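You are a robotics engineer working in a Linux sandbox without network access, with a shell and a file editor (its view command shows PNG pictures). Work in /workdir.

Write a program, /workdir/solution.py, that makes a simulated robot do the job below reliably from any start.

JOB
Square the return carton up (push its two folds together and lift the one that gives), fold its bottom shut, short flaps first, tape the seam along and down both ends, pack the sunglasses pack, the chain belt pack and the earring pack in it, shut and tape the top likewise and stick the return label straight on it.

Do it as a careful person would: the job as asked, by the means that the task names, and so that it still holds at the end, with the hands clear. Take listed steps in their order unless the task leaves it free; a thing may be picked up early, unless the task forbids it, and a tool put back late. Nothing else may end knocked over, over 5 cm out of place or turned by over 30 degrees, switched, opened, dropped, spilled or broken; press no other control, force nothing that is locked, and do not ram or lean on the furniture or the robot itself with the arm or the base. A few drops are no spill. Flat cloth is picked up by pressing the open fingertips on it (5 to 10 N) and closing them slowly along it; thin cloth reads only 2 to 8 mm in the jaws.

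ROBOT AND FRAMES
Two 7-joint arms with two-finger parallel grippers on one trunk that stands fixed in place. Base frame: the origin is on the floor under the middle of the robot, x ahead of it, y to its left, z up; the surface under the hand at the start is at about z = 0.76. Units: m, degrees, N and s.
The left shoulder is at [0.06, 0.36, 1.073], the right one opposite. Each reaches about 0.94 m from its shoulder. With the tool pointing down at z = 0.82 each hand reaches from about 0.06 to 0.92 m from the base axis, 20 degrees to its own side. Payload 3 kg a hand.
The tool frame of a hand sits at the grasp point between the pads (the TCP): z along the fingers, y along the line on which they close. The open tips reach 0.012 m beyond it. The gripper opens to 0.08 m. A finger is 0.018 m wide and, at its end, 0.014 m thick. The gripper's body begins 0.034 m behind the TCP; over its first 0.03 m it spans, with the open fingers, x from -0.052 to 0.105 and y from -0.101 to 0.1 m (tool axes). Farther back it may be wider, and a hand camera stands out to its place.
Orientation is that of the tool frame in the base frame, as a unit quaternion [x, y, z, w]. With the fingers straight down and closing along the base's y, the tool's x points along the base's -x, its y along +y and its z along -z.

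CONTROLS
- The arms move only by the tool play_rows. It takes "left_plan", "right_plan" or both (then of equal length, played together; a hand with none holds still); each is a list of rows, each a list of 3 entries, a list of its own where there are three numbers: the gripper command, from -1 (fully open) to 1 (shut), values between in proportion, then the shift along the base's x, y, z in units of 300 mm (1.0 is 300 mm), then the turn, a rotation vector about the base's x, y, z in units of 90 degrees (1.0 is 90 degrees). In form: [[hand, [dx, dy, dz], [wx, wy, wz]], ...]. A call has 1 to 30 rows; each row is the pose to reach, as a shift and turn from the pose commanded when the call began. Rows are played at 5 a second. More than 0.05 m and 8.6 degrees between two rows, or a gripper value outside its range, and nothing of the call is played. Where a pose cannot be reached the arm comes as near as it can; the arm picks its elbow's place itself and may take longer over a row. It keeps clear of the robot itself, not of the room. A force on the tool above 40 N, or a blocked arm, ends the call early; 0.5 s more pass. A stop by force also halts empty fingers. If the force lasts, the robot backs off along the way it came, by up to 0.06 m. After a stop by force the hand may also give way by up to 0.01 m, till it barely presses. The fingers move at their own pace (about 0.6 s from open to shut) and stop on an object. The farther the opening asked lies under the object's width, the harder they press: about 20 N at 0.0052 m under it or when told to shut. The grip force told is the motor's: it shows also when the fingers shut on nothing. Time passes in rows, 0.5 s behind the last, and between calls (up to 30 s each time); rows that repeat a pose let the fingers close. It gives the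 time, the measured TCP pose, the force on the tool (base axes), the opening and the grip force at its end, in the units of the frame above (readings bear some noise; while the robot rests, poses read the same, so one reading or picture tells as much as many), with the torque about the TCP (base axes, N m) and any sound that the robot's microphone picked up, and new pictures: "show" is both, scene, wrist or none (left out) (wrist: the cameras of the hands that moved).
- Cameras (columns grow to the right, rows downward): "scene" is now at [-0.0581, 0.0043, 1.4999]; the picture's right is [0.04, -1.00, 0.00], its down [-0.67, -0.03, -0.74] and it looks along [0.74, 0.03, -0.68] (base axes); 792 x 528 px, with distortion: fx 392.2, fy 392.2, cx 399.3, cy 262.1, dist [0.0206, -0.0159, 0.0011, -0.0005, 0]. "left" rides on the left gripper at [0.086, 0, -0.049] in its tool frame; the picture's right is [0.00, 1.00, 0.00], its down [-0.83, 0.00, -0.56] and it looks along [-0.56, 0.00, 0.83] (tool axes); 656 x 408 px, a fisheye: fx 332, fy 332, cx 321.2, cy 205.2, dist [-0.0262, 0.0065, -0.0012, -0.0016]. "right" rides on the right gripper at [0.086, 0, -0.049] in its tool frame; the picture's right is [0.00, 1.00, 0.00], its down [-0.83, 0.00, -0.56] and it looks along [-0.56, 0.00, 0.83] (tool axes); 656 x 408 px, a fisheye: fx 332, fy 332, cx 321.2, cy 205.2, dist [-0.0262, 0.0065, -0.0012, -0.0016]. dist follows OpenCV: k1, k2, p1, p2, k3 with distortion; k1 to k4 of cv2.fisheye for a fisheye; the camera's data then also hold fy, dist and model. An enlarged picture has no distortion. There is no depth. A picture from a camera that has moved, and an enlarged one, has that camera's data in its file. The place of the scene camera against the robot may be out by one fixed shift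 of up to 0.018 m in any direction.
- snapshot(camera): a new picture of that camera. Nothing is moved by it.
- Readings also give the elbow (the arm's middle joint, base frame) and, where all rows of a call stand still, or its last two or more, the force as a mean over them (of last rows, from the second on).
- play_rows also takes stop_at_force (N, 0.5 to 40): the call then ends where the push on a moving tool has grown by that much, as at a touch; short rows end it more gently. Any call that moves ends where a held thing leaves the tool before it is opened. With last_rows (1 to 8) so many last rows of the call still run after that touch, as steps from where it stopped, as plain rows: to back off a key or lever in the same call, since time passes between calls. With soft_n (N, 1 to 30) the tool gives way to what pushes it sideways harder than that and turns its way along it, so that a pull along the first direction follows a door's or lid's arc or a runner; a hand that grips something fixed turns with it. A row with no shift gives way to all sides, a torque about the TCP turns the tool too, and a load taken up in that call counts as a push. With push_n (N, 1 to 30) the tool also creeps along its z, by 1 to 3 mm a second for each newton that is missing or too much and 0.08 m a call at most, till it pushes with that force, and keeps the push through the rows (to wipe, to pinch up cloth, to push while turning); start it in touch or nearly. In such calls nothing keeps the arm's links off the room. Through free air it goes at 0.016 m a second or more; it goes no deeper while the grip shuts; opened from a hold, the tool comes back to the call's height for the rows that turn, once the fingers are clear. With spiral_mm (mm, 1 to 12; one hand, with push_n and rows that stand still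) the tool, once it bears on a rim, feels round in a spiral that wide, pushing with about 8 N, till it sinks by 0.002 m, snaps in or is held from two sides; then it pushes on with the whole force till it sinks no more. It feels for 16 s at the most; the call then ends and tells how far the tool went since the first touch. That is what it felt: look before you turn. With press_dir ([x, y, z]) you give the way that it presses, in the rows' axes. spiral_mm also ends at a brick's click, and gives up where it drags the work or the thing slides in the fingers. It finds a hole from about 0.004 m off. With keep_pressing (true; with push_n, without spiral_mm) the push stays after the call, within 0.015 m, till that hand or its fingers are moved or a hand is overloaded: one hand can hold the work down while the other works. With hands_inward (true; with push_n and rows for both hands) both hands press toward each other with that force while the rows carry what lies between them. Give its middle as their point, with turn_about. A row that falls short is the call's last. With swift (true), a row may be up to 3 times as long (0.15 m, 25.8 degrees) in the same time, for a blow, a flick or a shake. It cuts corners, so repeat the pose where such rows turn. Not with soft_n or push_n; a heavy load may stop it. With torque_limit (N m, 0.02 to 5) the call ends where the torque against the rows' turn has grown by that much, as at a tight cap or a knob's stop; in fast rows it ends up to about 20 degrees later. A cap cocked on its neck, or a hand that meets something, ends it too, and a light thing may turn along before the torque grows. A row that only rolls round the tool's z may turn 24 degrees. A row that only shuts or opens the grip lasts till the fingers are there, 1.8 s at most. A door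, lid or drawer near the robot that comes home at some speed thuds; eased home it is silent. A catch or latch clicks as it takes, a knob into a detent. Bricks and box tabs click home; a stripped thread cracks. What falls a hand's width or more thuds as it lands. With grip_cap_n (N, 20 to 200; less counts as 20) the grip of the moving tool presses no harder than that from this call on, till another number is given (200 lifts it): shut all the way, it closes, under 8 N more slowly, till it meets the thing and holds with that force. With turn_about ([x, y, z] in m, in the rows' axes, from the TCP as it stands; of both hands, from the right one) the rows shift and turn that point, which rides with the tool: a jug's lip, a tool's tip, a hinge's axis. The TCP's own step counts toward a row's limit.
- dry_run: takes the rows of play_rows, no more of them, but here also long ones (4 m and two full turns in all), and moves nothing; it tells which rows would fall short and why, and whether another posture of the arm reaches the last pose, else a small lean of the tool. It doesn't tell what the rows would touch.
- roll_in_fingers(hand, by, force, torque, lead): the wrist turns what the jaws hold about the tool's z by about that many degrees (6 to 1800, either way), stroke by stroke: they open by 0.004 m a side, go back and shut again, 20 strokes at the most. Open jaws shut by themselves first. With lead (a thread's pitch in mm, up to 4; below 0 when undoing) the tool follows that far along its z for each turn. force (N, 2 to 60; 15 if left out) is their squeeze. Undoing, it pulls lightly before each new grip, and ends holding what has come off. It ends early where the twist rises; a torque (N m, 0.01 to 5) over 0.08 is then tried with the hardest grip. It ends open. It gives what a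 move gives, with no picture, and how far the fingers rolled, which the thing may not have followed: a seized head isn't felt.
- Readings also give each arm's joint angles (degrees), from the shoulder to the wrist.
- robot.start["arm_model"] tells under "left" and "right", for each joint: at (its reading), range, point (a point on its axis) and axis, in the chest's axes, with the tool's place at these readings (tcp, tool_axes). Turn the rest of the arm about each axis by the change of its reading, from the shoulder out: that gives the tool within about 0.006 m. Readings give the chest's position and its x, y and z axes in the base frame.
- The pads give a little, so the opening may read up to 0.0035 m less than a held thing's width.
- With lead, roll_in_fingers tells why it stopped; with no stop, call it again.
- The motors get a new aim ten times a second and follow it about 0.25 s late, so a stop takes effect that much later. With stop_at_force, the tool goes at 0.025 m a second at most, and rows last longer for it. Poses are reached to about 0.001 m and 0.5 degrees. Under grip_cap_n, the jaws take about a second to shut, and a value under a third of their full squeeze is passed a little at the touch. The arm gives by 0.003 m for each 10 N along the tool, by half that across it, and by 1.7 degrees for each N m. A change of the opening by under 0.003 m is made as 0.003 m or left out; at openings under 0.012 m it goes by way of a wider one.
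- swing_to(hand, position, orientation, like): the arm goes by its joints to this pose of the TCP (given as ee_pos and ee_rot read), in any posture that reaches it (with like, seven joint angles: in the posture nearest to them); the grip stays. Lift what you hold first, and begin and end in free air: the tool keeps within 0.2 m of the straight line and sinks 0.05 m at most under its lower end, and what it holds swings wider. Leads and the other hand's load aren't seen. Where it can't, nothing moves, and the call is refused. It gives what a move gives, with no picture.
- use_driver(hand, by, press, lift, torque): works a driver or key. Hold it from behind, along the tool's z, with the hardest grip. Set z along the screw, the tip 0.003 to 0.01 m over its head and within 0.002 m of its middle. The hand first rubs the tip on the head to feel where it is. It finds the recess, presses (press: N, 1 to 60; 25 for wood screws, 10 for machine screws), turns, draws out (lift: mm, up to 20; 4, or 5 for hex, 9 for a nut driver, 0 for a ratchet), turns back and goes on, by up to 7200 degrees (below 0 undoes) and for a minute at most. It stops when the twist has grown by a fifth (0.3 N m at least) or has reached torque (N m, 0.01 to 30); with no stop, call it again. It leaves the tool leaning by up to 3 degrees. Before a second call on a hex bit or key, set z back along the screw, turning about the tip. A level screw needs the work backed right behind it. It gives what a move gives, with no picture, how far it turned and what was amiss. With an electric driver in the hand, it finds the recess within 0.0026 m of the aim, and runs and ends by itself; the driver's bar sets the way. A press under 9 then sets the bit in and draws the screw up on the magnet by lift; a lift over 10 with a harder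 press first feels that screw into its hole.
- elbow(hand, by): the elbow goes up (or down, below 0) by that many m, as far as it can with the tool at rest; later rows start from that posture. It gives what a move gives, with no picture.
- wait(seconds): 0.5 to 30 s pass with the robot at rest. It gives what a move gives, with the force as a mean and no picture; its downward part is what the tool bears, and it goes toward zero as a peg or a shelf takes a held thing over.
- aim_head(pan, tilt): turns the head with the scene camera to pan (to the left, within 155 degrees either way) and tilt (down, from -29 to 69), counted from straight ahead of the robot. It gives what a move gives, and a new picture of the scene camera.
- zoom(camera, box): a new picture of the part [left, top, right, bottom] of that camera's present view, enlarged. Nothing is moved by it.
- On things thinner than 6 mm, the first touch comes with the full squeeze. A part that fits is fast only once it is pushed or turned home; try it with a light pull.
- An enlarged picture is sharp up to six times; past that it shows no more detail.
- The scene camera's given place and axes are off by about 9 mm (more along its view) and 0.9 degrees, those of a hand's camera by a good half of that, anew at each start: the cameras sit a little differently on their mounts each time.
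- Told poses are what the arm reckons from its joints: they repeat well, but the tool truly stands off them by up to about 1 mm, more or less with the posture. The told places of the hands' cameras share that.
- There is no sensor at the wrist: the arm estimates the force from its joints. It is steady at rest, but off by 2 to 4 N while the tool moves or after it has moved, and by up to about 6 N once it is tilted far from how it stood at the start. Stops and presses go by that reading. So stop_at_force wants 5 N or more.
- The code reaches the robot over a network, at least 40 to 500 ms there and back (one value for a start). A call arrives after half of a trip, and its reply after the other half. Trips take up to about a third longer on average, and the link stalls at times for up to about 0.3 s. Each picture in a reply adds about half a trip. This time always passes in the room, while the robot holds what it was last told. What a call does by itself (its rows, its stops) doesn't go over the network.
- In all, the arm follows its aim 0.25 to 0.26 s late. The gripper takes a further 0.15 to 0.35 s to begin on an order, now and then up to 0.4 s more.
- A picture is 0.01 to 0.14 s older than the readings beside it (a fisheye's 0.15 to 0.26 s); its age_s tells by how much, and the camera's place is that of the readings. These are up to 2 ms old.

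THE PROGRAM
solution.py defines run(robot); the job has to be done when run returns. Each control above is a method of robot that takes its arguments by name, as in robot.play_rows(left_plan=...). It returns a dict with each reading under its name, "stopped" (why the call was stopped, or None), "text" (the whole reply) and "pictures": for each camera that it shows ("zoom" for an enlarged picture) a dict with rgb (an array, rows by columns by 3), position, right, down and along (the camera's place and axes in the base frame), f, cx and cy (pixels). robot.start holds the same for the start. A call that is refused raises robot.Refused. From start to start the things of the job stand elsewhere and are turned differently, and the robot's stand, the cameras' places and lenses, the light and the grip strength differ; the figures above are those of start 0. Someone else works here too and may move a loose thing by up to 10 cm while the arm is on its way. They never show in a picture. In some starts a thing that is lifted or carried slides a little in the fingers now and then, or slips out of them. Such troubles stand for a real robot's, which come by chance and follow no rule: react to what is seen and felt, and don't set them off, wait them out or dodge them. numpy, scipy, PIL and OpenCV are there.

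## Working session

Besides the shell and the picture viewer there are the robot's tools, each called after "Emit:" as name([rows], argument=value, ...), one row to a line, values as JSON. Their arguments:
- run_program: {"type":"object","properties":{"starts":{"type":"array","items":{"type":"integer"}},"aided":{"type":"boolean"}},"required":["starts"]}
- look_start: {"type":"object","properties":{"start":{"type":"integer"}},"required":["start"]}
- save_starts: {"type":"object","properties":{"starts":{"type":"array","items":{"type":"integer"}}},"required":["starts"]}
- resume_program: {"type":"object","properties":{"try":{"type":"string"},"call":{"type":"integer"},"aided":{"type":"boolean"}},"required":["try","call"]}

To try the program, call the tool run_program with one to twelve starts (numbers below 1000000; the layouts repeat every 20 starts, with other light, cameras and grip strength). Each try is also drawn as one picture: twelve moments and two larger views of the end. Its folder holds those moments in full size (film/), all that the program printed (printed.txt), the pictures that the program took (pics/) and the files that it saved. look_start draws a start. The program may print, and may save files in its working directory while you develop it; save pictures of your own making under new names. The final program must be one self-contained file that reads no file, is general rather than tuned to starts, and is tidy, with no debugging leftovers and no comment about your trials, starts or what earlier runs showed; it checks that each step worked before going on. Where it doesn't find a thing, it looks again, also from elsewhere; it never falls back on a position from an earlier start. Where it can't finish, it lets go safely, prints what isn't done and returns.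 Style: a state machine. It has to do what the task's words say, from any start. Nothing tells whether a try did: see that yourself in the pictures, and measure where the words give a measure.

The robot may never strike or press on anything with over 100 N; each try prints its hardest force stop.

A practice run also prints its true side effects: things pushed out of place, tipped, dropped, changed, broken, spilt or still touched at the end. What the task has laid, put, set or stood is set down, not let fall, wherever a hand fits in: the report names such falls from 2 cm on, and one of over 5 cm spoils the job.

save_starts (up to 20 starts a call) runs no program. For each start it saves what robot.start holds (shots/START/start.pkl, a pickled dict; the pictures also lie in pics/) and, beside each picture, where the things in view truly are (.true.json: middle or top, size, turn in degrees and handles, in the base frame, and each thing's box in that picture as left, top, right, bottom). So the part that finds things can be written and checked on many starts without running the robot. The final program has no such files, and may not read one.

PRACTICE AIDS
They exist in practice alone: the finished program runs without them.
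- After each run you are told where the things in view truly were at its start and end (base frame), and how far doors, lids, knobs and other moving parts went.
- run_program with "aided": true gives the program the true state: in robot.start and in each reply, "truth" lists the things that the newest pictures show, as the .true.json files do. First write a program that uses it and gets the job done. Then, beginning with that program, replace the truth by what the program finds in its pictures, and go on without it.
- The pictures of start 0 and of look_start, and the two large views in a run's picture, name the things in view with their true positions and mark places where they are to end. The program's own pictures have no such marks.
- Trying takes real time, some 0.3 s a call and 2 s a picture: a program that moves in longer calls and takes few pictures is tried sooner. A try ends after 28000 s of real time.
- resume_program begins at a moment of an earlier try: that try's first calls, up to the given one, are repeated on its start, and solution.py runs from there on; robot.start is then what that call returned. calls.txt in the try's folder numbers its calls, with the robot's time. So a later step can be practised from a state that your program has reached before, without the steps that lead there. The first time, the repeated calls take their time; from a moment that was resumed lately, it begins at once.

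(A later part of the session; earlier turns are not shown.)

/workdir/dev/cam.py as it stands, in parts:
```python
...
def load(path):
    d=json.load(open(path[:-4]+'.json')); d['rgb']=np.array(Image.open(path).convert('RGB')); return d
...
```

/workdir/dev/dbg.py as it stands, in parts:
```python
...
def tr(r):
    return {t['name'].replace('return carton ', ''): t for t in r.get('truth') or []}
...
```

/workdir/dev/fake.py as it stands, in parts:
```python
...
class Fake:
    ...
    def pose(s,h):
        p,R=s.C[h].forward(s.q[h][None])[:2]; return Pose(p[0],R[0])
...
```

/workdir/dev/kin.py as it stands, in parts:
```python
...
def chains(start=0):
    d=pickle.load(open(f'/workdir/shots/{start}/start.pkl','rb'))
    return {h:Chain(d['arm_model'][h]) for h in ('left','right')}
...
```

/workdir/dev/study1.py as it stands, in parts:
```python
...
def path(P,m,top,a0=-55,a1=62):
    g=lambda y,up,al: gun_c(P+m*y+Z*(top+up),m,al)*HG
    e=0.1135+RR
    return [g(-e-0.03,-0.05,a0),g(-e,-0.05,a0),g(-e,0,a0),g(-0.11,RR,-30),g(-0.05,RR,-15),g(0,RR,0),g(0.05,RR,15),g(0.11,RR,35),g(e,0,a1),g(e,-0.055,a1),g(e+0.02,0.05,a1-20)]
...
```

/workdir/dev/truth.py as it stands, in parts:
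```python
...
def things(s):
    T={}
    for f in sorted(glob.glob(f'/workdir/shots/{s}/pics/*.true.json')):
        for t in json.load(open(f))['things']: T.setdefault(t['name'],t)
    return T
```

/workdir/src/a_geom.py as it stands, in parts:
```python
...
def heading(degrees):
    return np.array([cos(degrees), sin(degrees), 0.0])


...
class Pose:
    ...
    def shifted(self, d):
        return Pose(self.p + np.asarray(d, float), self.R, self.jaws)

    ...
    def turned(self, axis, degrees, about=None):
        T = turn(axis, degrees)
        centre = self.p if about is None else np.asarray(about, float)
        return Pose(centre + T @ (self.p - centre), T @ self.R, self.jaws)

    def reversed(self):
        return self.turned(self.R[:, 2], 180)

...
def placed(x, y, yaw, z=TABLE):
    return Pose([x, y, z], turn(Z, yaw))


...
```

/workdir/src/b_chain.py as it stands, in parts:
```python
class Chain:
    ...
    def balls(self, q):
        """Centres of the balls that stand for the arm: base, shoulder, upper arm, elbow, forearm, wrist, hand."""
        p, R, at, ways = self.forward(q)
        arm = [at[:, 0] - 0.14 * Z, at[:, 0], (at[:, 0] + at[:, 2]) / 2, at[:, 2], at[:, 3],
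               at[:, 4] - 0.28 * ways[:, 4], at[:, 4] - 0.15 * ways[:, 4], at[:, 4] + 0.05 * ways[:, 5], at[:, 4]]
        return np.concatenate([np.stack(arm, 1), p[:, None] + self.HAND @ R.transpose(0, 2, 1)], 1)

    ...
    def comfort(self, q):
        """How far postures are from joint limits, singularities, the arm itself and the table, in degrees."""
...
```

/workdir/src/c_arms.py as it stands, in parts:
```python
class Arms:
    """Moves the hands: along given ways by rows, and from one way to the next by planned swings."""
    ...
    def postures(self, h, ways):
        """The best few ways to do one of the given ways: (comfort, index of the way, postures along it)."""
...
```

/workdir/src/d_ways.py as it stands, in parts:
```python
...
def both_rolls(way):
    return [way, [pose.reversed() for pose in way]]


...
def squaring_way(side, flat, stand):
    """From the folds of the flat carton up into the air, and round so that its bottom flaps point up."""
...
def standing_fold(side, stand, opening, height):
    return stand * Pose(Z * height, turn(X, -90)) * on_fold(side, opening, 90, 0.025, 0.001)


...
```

```bash
cd /workdir; cat src/h_job.py; cat dev/mk.sh dev/truth_eyes.py dev/devrun.py dev/fake.py
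```

```text
class Job:
    """The states of the job. Each does its step, checks it, and names the state that follows."""

    def __init__(self, robot):
        self.arms = Arms(robot)
        self.eyes = Eyes(self.arms)
        self.end = "bottom"
        self.strips = 0
        self.packed = []
        self.flat = self.box = self.gun_home = None
        self.angles = {}

    @property
    def rim(self):
        return RIM[self.end]

    @property
    def top(self):
        return self.rim + 2 * CARD

    def within(self, way):
        return [self.box * pose for pose in way]

    def note_carton(self, box, height, spread=0.0):
        self.box = placed(*box.p[:2], wrap(box.yaw - 90, 180) + 90)
        self.arms.blocks["carton"] = (self.box, (LENGTH / 2 + spread, WIDTH / 2 + spread, height))

    def park(self, *hands):
        self.arms.bring(**{h: [[Pose([0.4, 0.45 if h == "left" else -0.55, 1.17], axes(-Z, -X))]] for h in hands})

    def survey(self):
        self.arms.blocks["table"] = (placed(0.9, 0, 0), (0.6, 1.2, FEEDER))
        self.flat = self.eyes.flat()
        self.arms.blocks["behind"] = (placed(self.flat.p[0] + 0.6, -0.3, 0), (0.4, 0.6, 0.28))
        return "square"

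    def square(self):
        arms, flat = self.arms, self.flat
        x, y = flat.p[0] - 0.01, flat.p[1] + 0.05

        def ways(stand):
            return {h: [squaring_way(h, flat, stand) + [standing_fold(h, stand, 130, 0.135)]] for h in SIDES}

        stand = max((placed(x, y, yaw) for yaw in (-85, -95, -105)), key=lambda s: min(22, arms.plan(**ways(s))[0]))
        way = arms.bring(**ways(stand))
        for part, step in ((slice(1, 3), 0.025), (slice(3, 5), 0.005), (slice(5, -1), 0.014)):
            arms.move(**{h: way[h][part] for h in SIDES}, step=step, spin=5)
        stages = [(a, 0.14) for a in (75, 90, 105, 120, 131, 120, 105, 90)] + [(90, 0.131)]
        arms.move(**{h: [standing_fold(h, stand, *s) for s in stages] for h in SIDES}, step=0.014, hold=1)
        arms.move(**{h: [arms.aim[h].back(0.04), arms.aim[h].back(0.06).shifted(Z * 0.1)] for h in SIDES}, step=0.025)
        self.note_carton(self.eyes.carton(stand * placed(0, 0, 142, 0)), self.rim + FLAP)
        self.turn_carton(80, self.rim + FLAP - 0.02, upright_flaps=True)
        return "fold_short"

    def turn_carton(self, yaw, height, upright_flaps=False, place=None):
        """Turns the carton on the table between the two hands, taking hold anew as often as the arms need."""
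        arms, size = self.arms, self.arms.blocks["carton"][1]
        place = self.box.p if place is None else place
        todo = yaw - self.box.yaw
        while abs(todo) > 3:
            out = max((X, Y, -X, -Y), key=lambda v: self.turn_room(azimuth(self.box.R @ v), todo))
            start = azimuth(self.box.R @ out) % 360
            by = math.copysign(min(abs(todo), self.turn_room(start, todo)), todo)
            goal = placed(*place[:2], self.box.yaw + by)
            squeeze = -0.003 if upright_flaps else -0.002

            def on(h, share, gap):
                lean = 25 if h == "left" else np.interp(start + by * share, (120, 160), (25, 5))
                return self.box.toward(goal, share) * clamp(out if h == "left" else -out, height, lean, gap)

            ways = {h: [on(h, 0, 0.025).shifted(Z * 0.07), on(h, 0, 0.025), on(h, 0, 0.006),
                        *(on(h, s, squeeze) for s in np.linspace(0, 1, 13)), on(h, 1, 0.02),
                        on(h, 1, 0.03).shifted(Z * 0.07)] for h in SIDES}
            way = arms.bring(left=both_rolls(ways["left"])[:1 if abs(out[1]) else 2], right=[ways["right"]])
            arms.move(**{h: way[h][1:3] for h in SIDES}, step=0.025)
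            arms.move(**{h: way[h][3] for h in SIDES}, step=0.004, hold=1); DBG("clamp")
            arms.move(**{h: way[h][4:-2] for h in SIDES}, step=0.02, hold=1); DBG("turned")
            arms.move(**{h: way[h][-2:] for h in SIDES}, step=0.025)
            todo -= by
            self.note_carton(goal, size[2], size[0] - LENGTH / 2)

    @staticmethod
    def turn_room(start, todo):
        """How far the hands can turn the carton when the left one holds the wall that faces this way."""
        start %= 360
        return 0 if not 72 <= start <= 178 else max(0, 177 - start if todo > 0 else start - 72)

    def fold_short(self):
        arms = self.arms
        flaps = dict(zip(SIDES, (Flap(X, self.rim), Flap(-X, self.rim))))
        ways = [{h: [self.within(prefold_way(flaps[h], self.angles.get(h, 0), camera))] for h in SIDES}
                for camera in (Y, -Y)]
        way = arms.bring(**max(ways, key=lambda w: arms.plan(**w)[0]))
        arms.move(**{h: way[h][1] for h in SIDES}, step=0.03)
        arms.move(**{h: way[h][2:-1] for h in SIDES}, step=0.012)
        arms.move(**{h: way[h][-1] for h in SIDES})
        self.note_carton(self.eyes.carton(self.box), self.rim + FLAP)
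        return "fold_long"

    def fold_long(self):
        arms, ends = self.arms, {"left": X, "right": -X}

        def rolled(h, side, angles, jaws=0.0, inset=0.018):
            return self.within([pinch(Flap(side, self.rim), ends[h], a, jaws, inset) for a in angles])

        def rest(side):
            return self.angles.get("near" if side[1] > 0 else "far", 0)

        def pinch_ways(h, side):
            return both_rolls(rolled(h, side, [rest(side)], 0.045, -0.06) + rolled(h, side, [rest(side)], 0.045)
                              + rolled(h, side, np.linspace(rest(side), 60, 11)) + rolled(h, side, (66, 73, 60, 48, 35))
                              + rolled(h, side, [35], 0.03) + rolled(h, side, [35], 0.03, -0.07))

        def holding(side):
            return [self.within([holder(self.rim, -side, 62, 0.1), holder(self.rim, -side, 62, 0.02)]
                                + [holder(self.rim, -side, a) for a in (*range(62, 95, 4), 94)])]

        side = max((Y, -Y), key=lambda s: min(arms.plan(left=pinch_ways("left", s), right=holding(s))[0],
                                              arms.postures("right", pinch_ways("right", -s))[0][1]))
        way = arms.bring(left=pinch_ways("left", side), right=holding(side))
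        left = way["left"]
        arms.move(left[1], way["right"][1], step=0.025)
        arms.grip(left=0, hold=2)
        arms.move(right=way["right"][2:], step=0.012); DBG("held")
        arms.move(left=left[3:13], step=0.014, spin=6.5, hold=1); DBG("first")
        arms.move(right=way["right"][0].shifted(Z * 0.01), step=0.03)
        right = arms.bring(right=pinch_ways("right", -side))["right"]
        arms.move(right=right[1], step=0.025)
        arms.grip(right=0, hold=2)
        arms.move(right=right[3:13], step=0.014, spin=6.5); DBG("second")
        arms.move(left[13:-2], right[13:-2], step=0.014, spin=6.5); DBG("both")
        arms.move(left[-2], right[-2], hold=3)
        arms.move(left[-1], right[-1], step=0.03)
        self.note_carton(self.eyes.carton(self.box), self.rim + FLAP)
        self.turn_carton(112, self.rim - 0.025)
        self.strips = 0
        return "tape"

    def tape(self):
        arms, rim, top = self.arms, self.rim, self.top
        self.note_carton(self.eyes.carton(self.box), top + 0.07 * (not self.strips))
        angles = range(90 if self.strips else 25, 91, 5)
        way = self.within([straddle(rim, angles[0], 0.06), straddle(rim, angles[0], 0.015)]
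                          + [straddle(rim, a) for a in angles] + [straddle(rim, 90, -0.006)])
        arms.bring(left=[way])
        arms.move(left=way[1], step=0.025)
        arms.move(left=way[2:], step=0.008, hold=2); DBG("straddle")
        self.note_carton(self.box, top)
        self.take_gun()
        edge, press = -LENGTH / 2 - CARD, ROLLER_RADIUS - 0.005
        corner = [(edge - press * cos(a), press * sin(a), lean) for a, lean in ((0, -55), (30, -45), (60, -32), (90, -20))]
        stations = [(edge - 0.06, 0, -55), (edge - 0.025, -0.057, -55), (edge - press, -0.057, -55), *corner,
                    (0.015, press, -20), (0.015, 0.02, -55), (0, 0.13, -55)]
        way = self.within([taping(top, *s) * GUN_GRIP for s in stations])
        arms.bring(right=[way])
        arms.move(right=way[1], step=0.025)
        arms.move(right=way[2], step=0.005, hold=2); DBG("wall")
        arms.move(right=way[3], step=0.006); DBG("leg")
        arms.move(right=way[4:7], step=0.012, spin=4); DBG("corner")
        arms.move(right=way[7], step=0.008, hold=1); DBG("top")
        arms.move(right=way[8], step=0.012, spin=4, hold=1); DBG("tilted")
        arms.move(right=way[9], step=0.015); DBG("cut")
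        self.lay_gun()
        arms.move(left=arms.aim["left"].shifted(Z * 0.07), step=0.02)
        self.strips += 1
        if self.strips == 1:
            self.turn_carton(self.box.yaw + 180, top - 0.03)
            return "tape"
        return "flip" if self.end == "bottom" else "label"

    def take_gun(self):
        arms = self.arms
        gun = self.eyes.gun()
        self.gun_home = self.gun_home or gun
        grip = (gun * GUN_GRIP).opened(0.05)
        arms.bring(right=[[grip.shifted(Z * 0.11), grip]])
        arms.move(right=[grip.shifted(Z * 0.03)], step=0.03)
        arms.move(right=grip, step=0.012, hold=1)
        arms.grip(right=0, hold=3); DBG("gun")
        arms.move(right=arms.aim["right"].shifted(Z * 0.13), step=0.02)
        arms.load["right"] = [(GUN_GRIP.inv() * point, radius) for point, radius in GUN_BALLS]

    def lay_gun(self):
        arms = self.arms
        grip = self.gun_home * GUN_GRIP
        arms.bring(right=[[grip.shifted(Z * 0.12), grip]])
        arms.move(right=grip.shifted(Z * 0.025), step=0.025)
        arms.move(right=grip.shifted(Z * 0.002), step=0.006, hold=1); DBG("laid")
        arms.grip(right=0.05, hold=3)
        arms.load["right"] = []
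        arms.move(right=arms.aim["right"].shifted(Z * 0.1), step=0.03)

    def flip(self):
        arms = self.arms
        self.note_carton(self.eyes.carton(self.box), self.top)
        if abs(self.box.yaw - 92) > 10:
            self.turn_carton(90, self.top - 0.03)
        axle = 0.062
        stages = [(0, self.top - axle, 12), (0, 0.19, 8), (45, 0.2, 4), (90, 0.2, -4), (135, 0.2, -15),
                  (180, 0.17, -30), (180, axle + 0.02, -35), (180, axle, -35)]
        goal = self.box

        def right(roll, height, pitch, gap):
            point = -X * (LENGTH / 2 + CARD + gap) + Z * math.copysign(FINGER, pitch)
            hand = touch(point, -X, leaning(-X, 90 - pitch), Z, 0.07)
            return Pose(Z * height, turn(X, -roll)) * hand

        def left(height, gap):
            return touch(X * (LENGTH / 2 + CARD + gap) + Z * height, X, turn(Z, 8) @ leaning(X, 47), X, 0)

        first, last = stages[0], stages[-1]
        ways = {"left": [left(first[1] + 0.06, 0.05), left(first[1], 0.03), left(first[1], 0.006),
                         *(left(s[1], -0.003) for s in stages), left(axle, 0.03), left(axle + 0.1, 0.06)],
                "right": [right(*first, 0.05).shifted(Z * 0.06), right(*first, 0.03), right(*first, 0.006),
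                          *(right(*s, -0.003) for s in stages), right(*last, 0.03), right(*last, 0.06).shifted(Z * 0.1)]}
        way = arms.bring(**{h: [self.within(ways[h])] for h in SIDES})
        arms.move(**{h: way[h][1:3] for h in SIDES}, step=0.025)
        arms.move(**{h: way[h][3] for h in SIDES}, step=0.004, hold=1); DBG("clamp")
        arms.move(**{h: way[h][4:-3] for h in SIDES}, step=0.02, spin=6); DBG("flipped")
        arms.move(**{h: way[h][-3] for h in SIDES}, step=0.006, hold=1); DBG("down")
        arms.move(**{h: way[h][-2:] for h in SIDES}, step=0.025)
        self.end = "top"
        self.note_carton(self.eyes.carton(goal), self.rim + FLAP)
        return "spread"

    def spread(self):
        arms = self.arms
        for out, most, leans in ((X, 95, (22, 15)), (Y, 75, (25, 0))):
            flaps = dict(zip(SIDES, (Flap(out, self.rim), Flap(-out, self.rim))))
            ways = {h: [self.within(spread_way(flaps[h], most, lean, camera))
                        for camera in ((1, -1) if h == "left" and out[0] else (1,))] for h, lean in zip(SIDES, leans)}
            way = arms.bring(**ways)
            arms.move(**{h: way[h][1] for h in SIDES}, step=0.02)
            arms.move(**{h: way[h][2:9] for h in SIDES}, step=0.012); DBG("spread")
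            arms.move(**{h: way[h][9:] for h in SIDES}, step=0.02)
            self.note_carton(self.eyes.carton(self.box), self.rim + FLAP, 0.05)
        self.angles = self.eyes.flaps()
        return "pack"

    def pack(self):
        arms = self.arms
        name = next(n for n in PACKS if n not in self.packed)
        size, slot = PACKS[name], (-1, 1, 0)[len(self.packed)]
        pack = self.eyes.pack(name)
        best = (-math.inf,)
        for h, roll, camera in itertools.product(SIDES, (1, -1), (1, -1)):
            grip = pack * pack_grip(size, roll)
            tilt = 25 * slot if slot else -10 * (h == "left")
            R = turn(Y, -tilt) @ axes(leaning(-camera * Y, 15), camera * Y)
            put = self.box * Pose([0.06 * slot, 0, 0.056 if slot else 0.046], R)
            pick, lay = [grip.shifted(Z * 0.12), grip], [put.shifted(Z * 0.2), put]
            ease = min((arms.postures(h, [w]) or [(0, -99)])[0][1] for w in (pick, lay))
            best = max(best, (ease, h, pick, lay), key=lambda b: b[0])
        _, h, pick, lay = best; print("pack", name, h, round(best[0]))
        self.park(SIDES[h == "left"])
        arms.bring(**{h: [pick]})
        arms.move(**{h: pick[1].shifted(Z * 0.03)}, step=0.03)
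        arms.move(**{h: pick[1]}, step=0.012, hold=1)
        arms.grip(**{h: 0}, hold=3); DBG("pack")
        arms.move(**{h: arms.aim[h].shifted(Z * 0.14)}, step=0.025)
        arms.load[h] = [(pack_grip(size, 1).inv() * [s * size[0] / 3, 0, size[2] / 2], 0.04) for s in (-1, 1)]
        arms.bring(**{h: [lay]})
        arms.move(**{h: lay[1].shifted(Z * 0.1)}, step=0.02)
        arms.move(**{h: lay[1]}, step=0.008, hold=1); DBG("in")
        arms.grip(**{h: size[1] + 0.01}, hold=3); DBG("released")
        arms.load[h] = []
        arms.move(**{h: lay[0]}, step=0.02)
        self.packed.append(name)
        self.note_carton(self.eyes.carton(self.box), self.rim + FLAP, 0.05)
        if len(self.packed) < len(PACKS):
            return "pack"
        self.angles = self.eyes.flaps()
        return "fold_short"

    def label(self):
        return None
#!/bin/bash
# mk.sh RESUME_PKL STOP [START] [extra.py]
cd /workdir
{ cat src/a_geom.py src/b_chain.py src/c_arms.py src/d_ways.py dev/truth_eyes.py src/h_job.py dev/devrun.py
echo "RESUME='$1'; STOP='$2'; START='$3'"; [ -n "$4" ] && cat $4; } > solution.py
python3 -m py_compile solution.py


class Eyes:
    def __init__(self, arms):
        self.arms, self.T = arms, {}
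        self.merge(arms.robot.start)
    def merge(self, r):
        self.T.update({t['name'].replace('return carton ', ''): t for t in r.get('truth') or []})
    def look(self):
        self.merge(self.arms.call('snapshot', camera='scene'))
        return self.T
    def flat(self):
        c = self.T['return carton']
        return placed(*(np.array(c['centre']) + 0.08 * heading(c['yaw']))[:2], c['yaw'])
    def carton(self, guess):
        T = self.look(); c = T['return carton']
        th = T['left wall']['now']
        n = heading(c['yaw'] + 90); s = 1 if n[:2] @ (np.array(T['inside']['top']) - c['centre'])[:2] > 0 else -1
        P = np.array(c['centre']) + 0.08175 * heading(c['yaw'] + s * th)
        b = placed(P[0], P[1], c['yaw'])
        d = {k.replace(' flap','').replace('bottom','b').replace('top','t').replace(' wall','W').replace('left','L').replace('right','R').replace('front','F').replace('back','B').replace(' ',''): t['now'] for k, t in T.items() if 'now' in t}
        print('    carton', np.round(P, 3), c['yaw'], c['tilt'], 'off', np.round((b.p - guess.p)[:2] * 1000), round(wrap(b.yaw - guess.yaw, 180), 1), ' '.join(f'{k}={d[k]:.0f}' for k in sorted(d)))
        self.box = placed(P[0], P[1], wrap(c['yaw'] - 90, 180) + 90)
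        return b
    def flaps(self):
        out = {}
        for k, t in self.T.items():
            if k.endswith('top flap'):
                v = self.box.inv() * t['pivot']
                out[('left' if v[0] > 0 else 'right') if abs(v[0]) > abs(v[1]) else ('near' if v[1] > 0 else 'far')] = t['now']
        return out
    def gun(self):
        T = self.look()
        if 'blue tape gun' not in T: JOB.park('right'); T = self.look()
        g = T['blue tape gun']; print('    gun', g['centre'], g['yaw'], g['tilt'])
        return placed(*g['centre'][:2], g['yaw'], TABLE + GUN_HEIGHT)
    def pack(self, name):
        p = self.look()[name + ' pack']
        return placed(*p['centre'][:2], p['yaw'] + 90)
    def label(self):
        p = self.look()['return label']
        return placed(*p['centre'][:2], p['yaw'] + 90, TABLE + FEEDER)


import pickle, time as _time, traceback
_T0 = _time.time()
def DBG(tag):
    r = JOB.arms.last
    f = lambda v, n=1: '[' + ' '.join(f'{a:.{n}f}' for a in v) + ']'
    print(f"  {tag} t={r['time']}", *(f"| {h[0]} F{f(r[h+'_ft_force'])} o{r[h+'_opening']*1000:.1f}" for h in SIDES), *JOB.arms.heard)
    JOB.arms.heard.clear()
class Counted:
    def __init__(self, robot, n): self.r, self.n, self.start, self.Refused = robot, n, robot.start, robot.Refused
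    def __getattr__(self, k):
        def f(**kw):
            self.n += 1
            r = getattr(self.r, k)(**kw)
            ex = [l for l in r['text'].split('\n') if l and not l.startswith(('time', 'left_', 'right_', 'chest', 'head', 'left joints', 'right joints', 'stops so', 'stopped in', 'heard', 'picture'))]
            if ex and k in ('play_rows', 'swing_to'): print('   !', self.n, k, ' '.join(ex)[:200])
            return r
        return f
_plan = Arms.bring
def _bring(self, **ways):
    ease = self.plan(**ways)[0]
    if ease < 10: print('   low ease', list(ways), round(ease))
    return _plan(self, **ways)
def dump(job, state, n):
    d = {k: v for k, v in job.__dict__.items() if k not in ('arms', 'eyes')}
    a = {k: job.arms.__dict__[k] for k in ('aim', 'load', 'blocks')}
    e = {k: v for k, v in job.eyes.__dict__.items() if k not in ('arms',)}
    class P(pickle.Pickler):
        def persistent_id(self, o): return (type(o).__name__, o.__dict__) if type(o).__module__ == Pose.__module__ and not isinstance(o, type) and hasattr(o, '__dict__') and not callable(o) else None
    with open(f'state_{n}.pkl', 'wb') as f: P(f).dump((state, d, a, e, job.arms.robot.start0))
def undump(path):
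    class U(pickle.Unpickler):
        def persistent_load(self, pid):
            o = object.__new__(globals()[pid[0]]); o.__dict__.update(pid[1]); return o
    return U(open(path, 'rb')).load()
def run(robot):
    global JOB
    state, n = 'survey', 0
    if RESUME:
        state, d, a, e, start0 = undump(RESUME); n = int(RESUME.split('_')[-1][:-4])
    else:
        start0 = {k: robot.start[k] for k in ('arm_model', 'chest position')}
    R = Counted(robot, n); R.start0 = start0; R.start = {**robot.start, **start0}
    job = JOB = Job(R)
    if RESUME:
        job.__dict__.update(d); job.arms.__dict__.update(a); job.eyes.__dict__.update(e)
    state = START or state
    while state:
        print(f"== {state} call {R.n} t={job.arms.last['time']} rt={_time.time()-_T0:.0f}")
        if state == STOP and R.n > n: dump(job, state, R.n); break
        dump(job, state, R.n)
        try: state = getattr(job, state)()
        except Exception:
            traceback.print_exc(limit=-3, file=__import__('sys').stdout); DBG('failed'); break
"""kinematic dry run of the whole job on a layout"""
import sys,pickle,os,time
sys.path.insert(0,'/workdir/dev')
from truth import things
os.chdir('/tmp')
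src=''.join(open('/workdir/'+f).read() for f in ('src/a_geom.py','src/b_chain.py','src/c_arms.py','src/d_ways.py','src/h_job.py'))
exec(src)
def DBG(tag): pass
class Fake:
    class Refused(Exception): pass
    def __init__(s,n):
        s.start=pickle.load(open(f'/workdir/shots/{n}/start.pkl','rb')); s.r=dict(s.start); s.r['text']=''
        s.C={h:Chain(s.start['arm_model'][h],np.array([0,0,1.073])) for h in SIDES}
        s.q={h:np.radians(s.start[h+'_joint angles']) for h in SIDES}; s.t=0; s.low=(99,''); s.n=0; s.cmd={}
        s.out()
        for h in SIDES: s.cmd[h]=s.pose(h)
        s.start={**s.start,**s.r}
    def pose(s,h):
        p,R=s.C[h].forward(s.q[h][None])[:2]; return Pose(p[0],R[0])
    def out(s):
        s.r=dict(s.r); s.n+=1
        for h in SIDES:
            P=s.pose(h); s.r[h+'_ee_pos']=P.p; s.r[h+'_ee_rot']=Rot.from_matrix(P.R).as_quat(); s.r[h+'_joint angles']=np.degrees(s.q[h])
        s.r['time']=s.t
        return s.r
    def check(s):
        for h in SIDES:
            c=s.C[h].comfort(s.q[h][None])[0]; s.low=min(s.low,(c.min(),h[0]+'J64stb'[c.argmin()]))
        b=[s.C[h].balls(s.q[h][None]) for h in SIDES]
        s.low=min(s.low,(10+400*s.C['left'].room(*b,slice(2,None),slice(2,None))[0],'arms'))
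    def play_rows(s,left_plan=None,right_plan=None,**k):
        plans={h:p for h,p in zip(SIDES,(left_plan,right_plan)) if p}; c0=dict(s.cmd)
        for i in range(len(next(iter(plans.values())))):
            for h,p in plans.items():
                s.cmd[h]=Pose(c0[h].p+0.3*np.array(p[i][1]),Rot.from_rotvec(np.array(p[i][2])*math.pi/2).as_matrix()@c0[h].R)
                s.q[h]=s.C[h].solve(s.q[h][None],s.cmd[h],3)[0][0]
            s.check(); s.t+=0.2
        s.t+=0.9
        return s.out()
    def swing_to(s,hand,position,orientation,like):
        s.t+=1.5+np.abs(np.radians(like)-s.q[hand]).max()/0.9
        s.q[hand]=np.radians(like); s.cmd[hand]=s.pose(hand); return s.out()
class Eyes:
    def __init__(s,arms): s.T=things(N)
    def flat(s):
        c=s.T['return carton']; s.f=placed(*(np.array(c['centre'])+0.08*heading(c['yaw']))[:2],c['yaw']); return s.f
    def carton(s,guess): return guess
    def flaps(s): return dict(left=-48,right=-48,near=-36,far=-36)
    def gun(s):
        g=s.T.get('blue tape gun') or dict(centre=s.f.p+[0.06,-0.31,0],yaw=12); return placed(*g['centre'][:2],g['yaw'],TABLE+GUN_HEIGHT)
    def pack(s,name):
        p=s.T[name+' pack']; return placed(*p['centre'][:2],p['yaw']+90)
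    def label(s):
        p=s.T['return label']; return placed(*p['centre'][:2],p['yaw']+90,TABLE+FEEDER)
_route=Arms.route
def one(n):
    global N; N=n; R=Fake(n); job=Job(R); state='survey'; o=[]; import builtins,io,contextlib
    misses=[]
    def route(self,h,goal,posture):
        r=_route(self,h,goal,posture); misses.append(r[0]); return r
    Arms.route=route
    buf=io.StringIO(); t0=time.time()
    with contextlib.redirect_stdout(buf):
      while state:
        R.low=(99,''); s0=state; misses.clear()
        try: state=getattr(job,state)()
        except Trouble as e: o.append(f'{s0} FAIL {e}'); break
        if R.low[0]<int(os.environ.get('LOW',12)) or min(misses,default=0)<-0.01: o.append(f'{s0}{job.end[0]} {R.low[0]:.0f}{R.low[1]}'+(f' m{min(misses)*100:.0f}' if min(misses,default=0)<-0.01 else ''))
    return f'{n:2d} t={R.t:.0f} n={R.n} cpu={time.time()-t0:.0f} '+' | '.join(o)+' '+buf.getvalue().replace('\n',';').replace('pack ','')
if __name__=='__main__':
    import multiprocessing as mp
    with mp.Pool(2) as p:
        for l in p.imap(one,[int(a) for a in sys.argv[1:]] or range(20)): print(l,flush=True)
```

View /workdir/start0/pics/000_scene.png

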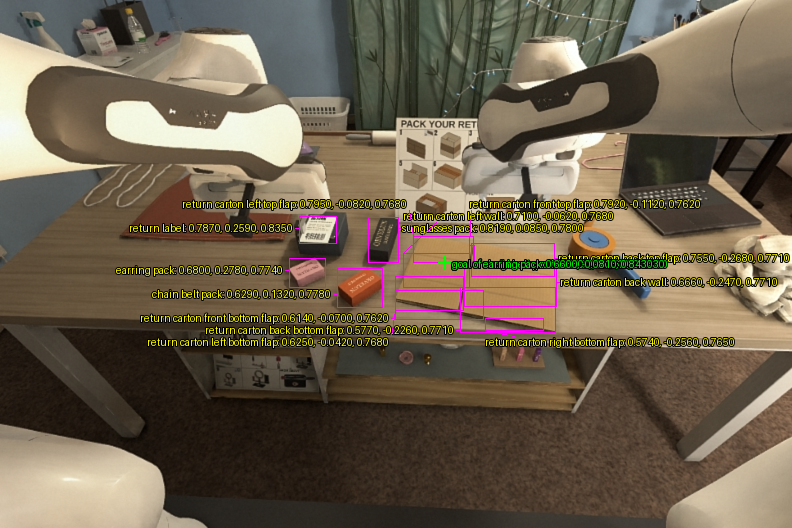

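```bash
cd /workdir; cat dev/e4.py; cat dev/last.sh; cat dev/truth.py dev/cam.py dev/mont.py; export OMP_NUM_THREADS=1; python3 - <<'E'
import sys; sys.path.insert(0,'dev')
from truth import things
import numpy as np
for n in range(20):
    T=things(n); c=T['return carton']; y=np.radians(c['yaw']); m=np.array(c['centre'][:2])+0.08*np.array([np.cos(y),np.sin(y)])
    f=lambda k:(np.round(T[k]['centre'][:2],2).tolist(),round(T[k]['yaw'])) if k in T else None
    print(n,np.round(m,2),round(c['yaw']),f('blue tape gun'),f('sunglasses pack'),f('chain belt pack'),f('earring pack'),f('return label'))
print(list(T))
E
```

```text
LONG,SHORT,CARD=0.22,0.16,0.0035
def diamond(theta):
    th=math.radians(theta); d=math.sqrt(LONG**2+SHORT**2+2*LONG*SHORT*math.cos(th))
    b=math.degrees(math.asin(SHORT*math.sin(th)/d))
    return d,theta-b,b
def fold_hand(side,theta,t,w):
    """pose in the diagonal frame: x from left fold to right fold, z to the top layer; origin in the middle"""
    d,a,b=diamond(theta)
    s=1 if side=='left' else -1
    up,lo=(a,b) if side=='left' else (b,a)
    up,lo,tt=map(math.radians,(up,lo,t))
    zt=np.array([math.sin(tt),-math.cos(tt)]); yt=np.array([math.cos(tt),math.sin(tt)])
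    nu=np.array([-math.sin(up),math.cos(up)]); nl=np.array([-math.sin(lo),-math.cos(lo)])
    if t>=90-math.degrees(lo):
        tip=np.linalg.solve(np.array([nl,nu]),[CARD,CARD-w*(nu@yt)])
    else:
        free=CARD*nl+zt*0.002
        tip=np.linalg.solve(np.array([yt,nu]),[CARD*(nl@yt),CARD-w*(nu@yt)])
        if t<45 or (tip-free)@zt<0: tip=free
    tcp=tip+yt*w/2-zt*0.012
    return Pose([s*(tcp[0]-d/2),0,tcp[1]],axes([s*zt[0],0,zt[1]],x=-Y))
def run(robot):
    A=Arms(robot)
    T=tr(robot.start)
    c=T['return carton']
    C=Pose([c['centre'][0],c['centre'][1],TABLE],turn(Z,c['yaw']))
    cx,cy,cz=C.R.T
    def hand(side,x,z,tilt,w):
        s=1 if side=='left' else -1
        zz=s*cx*math.sin(math.radians(tilt))-Z*math.cos(math.radians(tilt))
        yy=s*cx*math.cos(math.radians(tilt))+Z*math.sin(math.radians(tilt))
        return Pose(C*[x,0,z]-0.012*zz+yy*w/2,axes(zz,x=-cy))
    L=hand('left',-0.11-0.01,0.0035,12,0.08); Rr=hand('right',0.27+0.01,0.009,16,0.08)
    A.move(L.shifted([0,0,0.1]),Rr.shifted([0,0,0.1]),grip={'left':0.08,'right':0.08})
    A.move([L.shifted(Z*0.03),L],[Rr.shifted(Z*0.03),Rr],step=0.02,hold=2); rep(A,'down')
    A.move(L.shifted(cx*0.016),Rr.shifted(-cx*0.016),step=0.004,hold=2); rep(A,'in')
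    A.move(right=A.aim['right'].shifted(Z*0.025),step=0.005,hold=2); rep(A,'lift'); ang(robot)
    mid=C*[0.08,0,0]
    def both(theta,tl,trr,w,h,gam=0,roll=0,sq=0.0):
        D=Pose(mid+Z*h,C.R@turn(Y,-gam)@turn(X,-roll))
        return (D*fold_hand('left',theta,tl,w).shifted(X*sq)),(D*fold_hand('right',theta,trr,w).shifted(-X*sq))
    for th,tl,trr,w,h,gam,roll,sq in ((20,20,22,0.08,0.04,5,0,0.003),(30,28,26,0.06,0.06,3,0,0.002),(45,38,32,0.04,0.1,0,0,0.002),(60,50,42,0.025,0.14,0,0,0.001),(62,70,60,0.025,0.18,0,0,0.001),(66,90,90,0.025,0.23,0,0,0.001),(68,90,90,0.025,0.23,0,45,0.001),(70,90,90,0.025,0.22,0,90,0.001),(75,90,90,0.025,0.14,0,90,0.001),(90,90,90,0.025,0.135,0,90,0.001),(105,90,90,0.025,0.135,0,90,0.001),(120,90,90,0.025,0.135,0,90,0.001),(135,90,90,0.025,0.135,0,90,0.001),(110,90,90,0.025,0.13,0,90,0.001),(90,90,90,0.025,0.13,0,90,0.001),(70,90,90,0.025,0.13,0,90,0.001),(50,90,90,0.025,0.13,0,90,0.001)):
        l,r=both(th,tl,trr,w,h,gam,roll,sq)
        A.move(l,r,step=0.012,spin=5,hold=1,grip={'left':w,'right':w}); rep(A,f'{th} {tl} {roll}'); ang(robot)
    print(A.last['left_joint angles'],A.last['right_joint angles'])
    A.move(A.aim['left'].shifted(-cx*0.04+Z*0.1),A.aim['right'].shifted(cx*0.04+Z*0.1)); robot.wait(seconds=3); T=ang(robot)
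    robot.wait(seconds=20); T=ang(robot)
#!/bin/bash
ls -d /workdir/runs/* | tail -${1:-1} | head -1
import json,glob,numpy as np
def things(s):
    T={}
    for f in sorted(glob.glob(f'/workdir/shots/{s}/pics/*.true.json')):
        for t in json.load(open(f))['things']: T.setdefault(t['name'],t)
    return T
import numpy as np, json, cv2
from PIL import Image
def load(path):
    d=json.load(open(path[:-4]+'.json')); d['rgb']=np.array(Image.open(path).convert('RGB')); return d
def rays(pic,uv):
    uv=np.array(uv,float).reshape(-1,1,2)
    K=np.array([[pic['f'],0,pic['cx']],[0,pic.get('fy',pic['f']),pic['cy']],[0,0,1]])
    m=pic.get('model')
    if m=='fisheye': n=cv2.fisheye.undistortPoints(uv,K,np.array(pic['dist'],float))
    else: n=cv2.undistortPoints(uv,K,np.array(pic['dist'],float) if m else None)
    n=n.reshape(-1,2)
    return n[:,:1]*np.array(pic['right'])+n[:,1:]*np.array(pic['down'])+np.array(pic['along'])
def onz(pic,uv,z):
    r=rays(pic,uv); p=np.array(pic['position']); return p+r*((z-p[2])/r[:,2])[:,None]
def proj(pic,P):
    P=np.array(P,float).reshape(-1,3)-np.array(pic['position'])
    c=P@np.array([pic['right'],pic['down'],pic['along']]).T
    K=np.array([[pic['f'],0,pic['cx']],[0,pic.get('fy',pic['f']),pic['cy']],[0,0,1]])
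    m=pic.get('model')
    if m=='fisheye': return cv2.fisheye.projectPoints(c.reshape(-1,1,3),np.zeros(3),np.zeros(3),K,np.array(pic['dist'],float))[0].reshape(-1,2)
    return cv2.projectPoints(c,np.zeros(3),np.zeros(3),K,np.array(pic['dist'],float) if m else None)[0].reshape(-1,2)
def ortho(pic,origin,ex,ey,w,h,res):
    u,v=np.meshgrid((np.arange(int(w/res))+.5)*res-w/2,h/2-(np.arange(int(h/res))+.5)*res)
    P=np.array(origin)+u[...,None]*np.array(ex)+v[...,None]*np.array(ey)
    uv=proj(pic,P.reshape(-1,3)).reshape(*u.shape,2).astype(np.float32)
    return cv2.remap(pic['rgb'],uv[...,0],uv[...,1],cv2.INTER_LINEAR)
def grid(im,w,h,res,step=2):
    im=im.copy()
    for k in range(-40,41,step):
        x=int((k*0.01+w/2)/res)
        if 0<=x<im.shape[1]: im[:,x]=(im[:,x]*0.4+np.array([0,150,0])).astype(np.uint8); cv2.putText(im,str(k),(x+2,12),0,0.4,(0,255,0))
        y=int((h/2-k*0.01)/res)
        if 0<=y<im.shape[0]: im[y]=(im[y]*0.4+np.array([0,150,0])).astype(np.uint8); cv2.putText(im,str(k),(2,y-2),0,0.4,(0,255,0))
    return im
import sys
from PIL import Image, ImageDraw
def mont(files,out,cols=2,w=792):
    ims=[]
    for f in files:
        im=Image.open(f).convert('RGB'); s=w/im.width
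        im=im.resize((w,int(im.height*s)),Image.LANCZOS)
        d=ImageDraw.Draw(im); t=f.split('/')[-1][:-4]; d.rectangle([0,0,7*len(t),12],fill=(0,0,0)); d.text((1,0),t,fill=(255,255,0)); ims.append(im)
    h=max(i.height for i in ims); rows=(len(ims)+cols-1)//cols
    W=Image.new('RGB',(w*cols,h*rows))
    for i,im in enumerate(ims): W.paste(im,((i%cols)*w,(i//cols)*h))
    W.save(out)
if __name__=='__main__':
    mont(sys.argv[4:],sys.argv[1],int(sys.argv[2]),int(sys.argv[3]))
0 [ 0.69 -0.17] -103 None ([0.82, 0.08], -98) ([0.63, 0.13], 46) ([0.68, 0.28], 38) ([0.79, 0.26], -93)
1 [ 0.62 -0.16] -96 None ([0.68, 0.11], -74) ([0.51, 0.09], -94) ([0.58, 0.26], -17) ([0.7, 0.25], -89)
2 [ 0.64 -0.2 ] -99 ([0.71, -0.51], 10) ([0.77, 0.12], -98) ([0.53, 0.15], -52) ([0.6, 0.27], 178) ([0.74, 0.25], -97)
3 [ 0.48 -0.22] -64 None ([0.59, 0.14], -82) ([0.42, 0.12], -62) ([0.44, 0.25], 60) ([0.58, 0.28], -97)
4 [ 0.57 -0.25] -93 ([0.65, -0.56], 19) ([0.72, 0.07], -89) ([0.53, 0.08], 137) ([0.54, 0.19], -92) ([0.67, 0.25], -119)
5 [ 0.53 -0.2 ] -77 ([0.61, -0.5], 7) ([0.63, 0.1], -91) ([0.46, 0.12], 66) ([0.54, 0.24], -143) ([0.64, 0.25], -82)
6 [ 0.55 -0.28] -75 None ([0.65, 0.08], -102) ([0.49, 0.1], -109) ([0.49, 0.23], -125) ([0.61, 0.23], -79)
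7 [ 0.62 -0.22] -69 None ([0.72, 0.14], -76) ([0.49, 0.11], 39) ([0.51, 0.25], -11) ([0.69, 0.29], -93)
8 [ 0.51 -0.31] -82 ([0.6, -0.6], 9) ([0.64, 0.01], -90) ([0.46, -0.01], 67) ([0.49, 0.11], -24) ([0.65, 0.14], -83)
9 [ 0.57 -0.22] -69 ([0.6, -0.55], 12) ([0.67, 0.05], -92) ([0.48, 0.06], 174) ([0.55, 0.17], -179) ([0.65, 0.2], -88)
10 [ 0.68 -0.21] -68 None ([0.82, 0.14], -97) ([0.65, 0.09], 60) ([0.6, 0.2], 110) ([0.8, 0.26], -94)
11 [ 0.6  -0.27] -86 ([0.67, -0.61], 12) ([0.72, -0.01], -103) ([0.49, -0.01], -3) ([0.51, 0.16], 1) ([0.7, 0.18], -90)
12 [ 0.68 -0.15] -67 ([0.7, -0.47], 7) ([0.73, 0.2], -98) ([0.57, 0.14], -29) ([0.58, 0.3], -148) ([0.72, 0.33], -101)
13 [ 0.59 -0.19] -84 ([0.6, -0.52], 14) ([0.66, 0.13], -66) ([0.46, 0.1], -126) ([0.45, 0.21], -75) ([0.64, 0.27], -80)
14 [ 0.68 -0.15] -82 None ([0.76, 0.13], -102) ([0.53, 0.14], 172) ([0.64, 0.26], 147) ([0.75, 0.26], -96)
15 [ 0.64 -0.18] -97 None ([0.75, 0.15], -85) ([0.57, 0.1], -48) ([0.6, 0.27], 151) ([0.72, 0.29], -91)
16 [ 0.56 -0.26] -85 None ([0.69, 0.04], -74) ([0.52, 0.08], -123) ([0.55, 0.2], -160) ([0.7, 0.2], -96)
17 [ 0.64 -0.28] -114 None ([0.77, -0.0], -78) ([0.55, 0.02], -93) ([0.62, 0.15], 40) ([0.74, 0.14], -80)
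18 [ 0.6  -0.25] -89 None ([0.68, 0.05], -72) ([0.49, 0.1], -54) ([0.57, 0.2], 109) ([0.68, 0.22], -77)
19 [ 0.61 -0.31] -74 None ([0.73, -0.0], -84) ([0.56, -0.01], -91) ([0.55, 0.16], -119) ([0.7, 0.15], -89)
['return carton', 'sunglasses pack', 'return carton inside', 'chain belt pack', 'earring pack', 'return label', 'label feeder', 'return carton back bottom flap', 'return carton front bottom flap', 'return carton back wall', 'return carton left bottom flap', 'return carton left wall', 'return carton back top flap', 'return carton front top flap', 'return carton left top flap', 'leaflet']
```

```bash
cd /workdir; export OMP_NUM_THREADS=1; cat > dev/study10.py <<'E'
import sys,pickle
sys.path.insert(0,'/workdir/dev')
from truth import things
exec(''.join(open('/workdir/src/'+f).read() for f in ('a_geom.py','b_chain.py','c_arms.py','d_ways.py')))
np.set_printoptions(linewidth=200,suppress=True,precision=2)
def setup(n):
    s=pickle.load(open(f'/workdir/shots/{n}/start.pkl','rb'))
    class R: start=s
    T=things(n); c=T['return carton']
    return Arms(R),placed(*(np.array(c['centre'])+0.08*heading(c['yaw']))[:2],c['yaw']),T
if __name__=='__main__':
  for n in (4,17,3,0):
    A,flat,T=setup(n)
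    for yaw in (-95,-115):
        stand=placed(flat.p[0]-0.01,flat.p[1]+0.05,yaw)
        way=squaring_way('left',flat,stand)+[standing_fold('left',stand,130,0.135)]
        f=A.postures('left',both_rolls(way))
        print(n,yaw,len(f))
        if f:
            b=max(f,key=lambda f:f[1]); ch=A.chains['left']; tr=b[3]
            for k in (0,len(tr)//2,-4,-1): print('  ',b[2],np.degrees(tr[k]).round(),ch.comfort(tr[[k]])[0].round(),ch.balls(tr[[k]])[0,4])
E
python3 dev/study10.py; python3 -c "
import pickle,numpy as np
s=pickle.load(open('shots/0/start.pkl','rb'));print(s['arm_model']['left'])"
```

```text
4 -95 12
   1 [   6.   42.   37.  101.  -21.   39. -133.] [ 57.  31.  69. 191.  56. 133.] [0.31 0.28 1.27]
   1 [ -28.   60.   66.  117.  -13.   16. -157.] [ 39.   8.  85. 173.  50. 194.] [0.35 0.43 1.2 ]
   1 [ -45.   91.   83.  121.   11.   19. -151.] [  8.  11.  89. 168. 158. 197.] [0.34 0.52 1.06]
   1 [ -32.   92.   76.  109.   28.   21. -127.] [  7.  13.  77. 180.  68. 189.] [0.37 0.46 1.04]
4 -115 12
   0 [-84. -97.  85.  97. 108.  97.  -2.] [  2.  89.  65. 188. 202. -15.] [0.11 0.04 1.04]
   0 [-95. -74. 100. 103. 121. 101. -28.] [ 25.  93.  71. 182. 193.  15.] [0.17 0.06 1.15]
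   0 [-124.  -62.  124.   87.  126.  123.   11.] [ 37. 115.  55. 200.  89.  85.] [0.28 0.15 1.18]
   0 [-126.  -68.  135.   80.  126.  114.   50.] [ 29. 106.  48. 206. -32.  87.] [0.29 0.14 1.13]
17 -95 0
17 -115 0
3 -95 11
   0 [-49. -99.  88. 129. 107.  92.  29.] [  0.  84.  97. 145. 199. -60.] [-0.08  0.07  1.03]
   0 [-51. -80.  94. 145. 137.  85. -10.] [ 19.  77. 113. 112. 186. -63.] [-0.07  0.07  1.12]
   0 [-85. -52. 104. 138. 136. 119.   3.] [ 28. 111. 106. 130.  66.  -2.] [0.12 0.09 1.25]
   0 [-98. -52. 125. 128. 139. 110.  38.] [ 25. 102.  96. 145. -63.  19.] [0.16 0.09 1.23]
3 -115 12
   0 [-54. -55. 104. 129.  80.  53.  27.] [ 44.  45.  97. 146. 103. -49.] [-0.03  0.1   1.24]
   0 [-66. -42. 102. 137. 115.  66. -33.] [ 37.  58. 105. 128.  82. -20.] [0.04 0.12 1.3 ]
   0 [-118.  -44.  128.  111.  108.  119.   -3.] [ 36. 111.  79. 172.  54.  68.] [0.24 0.16 1.26]
   0 [-119.  -53.  138.  106.  114.  114.   37.] [ 26. 106.  74. 178. -60.  67.] [0.25 0.13 1.21]
0 -95 12
   1 [  -1.   58.   42.   73.  -27.   57. -155.] [ 41.  49.  41. 215. 120. 161.] [0.36 0.31 1.19]
   1 [ -27.   68.   64.   89.  -10.   43. -172.] [ 31.  35.  57. 203. 106. 203.] [0.37 0.43 1.16]
   1 [ -43.   83.   78.  100.   20.   41. -154.] [ 16.  33.  68. 192. 140. 228.] [0.35 0.52 1.1 ]
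   1 [ -29.   84.   68.   89.   33.   43. -123.] [ 15.  35.  57. 200.  19. 211.] [0.37 0.45 1.08]
0 -115 12
   1 [  -3.   60.   46.   73.  -32.   58. -153.] [ 39.  50.  41. 215. 126. 164.] [0.37 0.32 1.18]
   1 [ -22.   75.   67.   74.  -15.   58. -176.] [ 24.  50.  42. 215. 139. 198.] [0.38 0.41 1.12]
   1 [ -17.   88.   75.   50.   12.   83. -145.] [ 11.  75.  18. 224. 137. 191.] [0.39 0.38 1.06]
   1 [  -7.   93.   66.   42.   19.   83. -109.] [  6.  75.  10. 225.  15. 172.] [0.38 0.32 1.02]
{'at': [7.28, -23.2, 8.96, 139.23, 3.91, 63.75, 13.76], 'range': [[-164.0, 164.0], [-99.0, 99.0], [-164.0, 164.0], [6.0, 174.0], [-164.0, 164.0], [-33.0, 179.0], [-209.0, 119.0]], 'point': [[0.06, 0.36, 0.0], [0.06, 0.36, 0.0], [-0.0635, 0.3758, 0.2905], [0.0092, 0.3535, 0.3226], [0.3777, 0.2572, 0.2266], [0.3777, 0.2572, 0.2266], [0.4632, 0.2362, 0.1196]], 'axis': [[0.0, 0.0, -1.0], [0.1268, 0.9919, 0.0], [0.3907, -0.0499, -0.9192], [0.2673, 0.9617, 0.0614], [-0.8711, 0.2139, 0.4421], [0.2386, 0.9711, 0.0002], [-0.0002, -0.0001, 1.0]], 'slides': [False, False, False, False, False, False, False], 'tcp': [0.4632, 0.2363, 0.0196], 'tool_axes': [[-1.0, 0.0007, -0.0002], [0.0007, 1.0, 0.0001], [0.0002, 0.0001, -1.0]]}
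```

```bash
cd /workdir; export OMP_NUM_THREADS=1; cat > dev/study11.py <<'E'
exec(open('/workdir/dev/study10.py').read().split("if __name__")[0])
def pitched(pose,p):
    c=pose*[-FINGER,0,0.012]*1
    c=pose*[FINGER,0,0.012]
    return pose.turned(pose.R[:,1],-p,c).shifted(-pose.R[:,0]*FINGER*(p>0))
def one(n):
    A,flat,T=setup(n); out=f'{n:2d} '
    for rev,p0,p1 in ((0,15,20),(1,0,35),(1,15,35),(1,15,50)):
      for yaw in (-90,-110):
        stand=placed(flat.p[0]-0.01,flat.p[1]+0.05,yaw)
        way=squaring_way('left',flat,stand)+[standing_fold('left',stand,130,0.135)]
        ps=[p0]*7+list(np.linspace(p0,p1,5))+[p1]*2
        way=[pitched(w,p) for w,p in zip(way,ps)]
        if rev: way=[w.reversed() for w in way]
        f=A.postures('left',[way])
        if f:
            b=max(f,key=lambda f:f[1]); c=A.chains['left'].comfort(b[3]); k=np.unravel_index(c.argmin(),c.shape)
            out+=f"{b[1]:4.0f}{'J64stb'[k[1]]}{k[0]:<3d}"
        else: out+='   --   '
      out+='|'
    return out
import multiprocessing as mp
with mp.Pool(2) as p:
    for l in p.imap(one,range(20)): print(l)
A,flat,T=setup(4); w=squaring_way('left',flat,flat)[2]; print(w.R[:,2],pitched(w,15).R[:,2])
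E
python3 dev/study11.py
```

```text
 0   12t15   21J3  |   --      5t2  | -28610  -61t2  |   --    -68t2  |
 1   -1b0    -1b0  | -32611  -45t2  | -96t2  -110t2  |   --   -111t2  |
 2    7t15   16b0  | -31611  -21t2  | -75t2   -93t2  |   --    -94t2  |
 3  -61b3   -61b3  |   --   -108t2  |   --    -62b4  |   --      --   |
 4  -16b0   -16b0  |   --    -61t2  |   --   -110t2  |   --    -83t5  |
 5  -45b0   -45b0  |   --   -101t2  |   --   -121t2  |   --   -121t2  |
 6  -43b0   -43b0  |   --    -87t5  |   --      --   |   --   -113t5  |
 7  -31b0   -31b0  | -93t5   -86t5  |-109t5  -109t5  |   --   -126t5  |
 8  -46t5   -46t5  |   --    -87t5  |   --   -126t5  |   --      --   |
 9  -45b0   -45b0  |   --    -97t2  |   --      --   |   --   -119t5  |
10  -12b0   -12b0  | -32610  -77t5  |-109t5  -107t5  |   --   -107t5  |
11  -14b0   -14b0  | -58t5   -63t5  |   --    -98t2  |   --    -76t5  |
12  -22t5   -22t5  | -85t2   -85t2  |-116t5  -110t5  |   --   -110t5  |
13  -22b0   -22b0  | -63t5   -81t2  |-121t2  -116t2  |   --    -56t9  |
14    6b0     6b0  |   --    -54t2  | -75t5  -108t2  |   --   -108t2  |
15    8t15   14b0  | -29611  -28t2  | -82t2   -98t2  |   --    -98t2  |
16  -30b0   -30b0  |   --    -80t2  |   --   -106t2  |   --   -117t5  |
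17    8J3    18J3  |   --      --   | -38610  -22t2  |   --      --   |
18  -12t2   -12t2  | -53t5   -60t2  |   --   -106t2  |   --    -27610 |
19  -24t5   -24t5  | -78t5   -74t5  |   --    -95t5  |   --   -109t5  |
[-0.01 -0.21 -0.98] [ 0.25 -0.21 -0.94]
```

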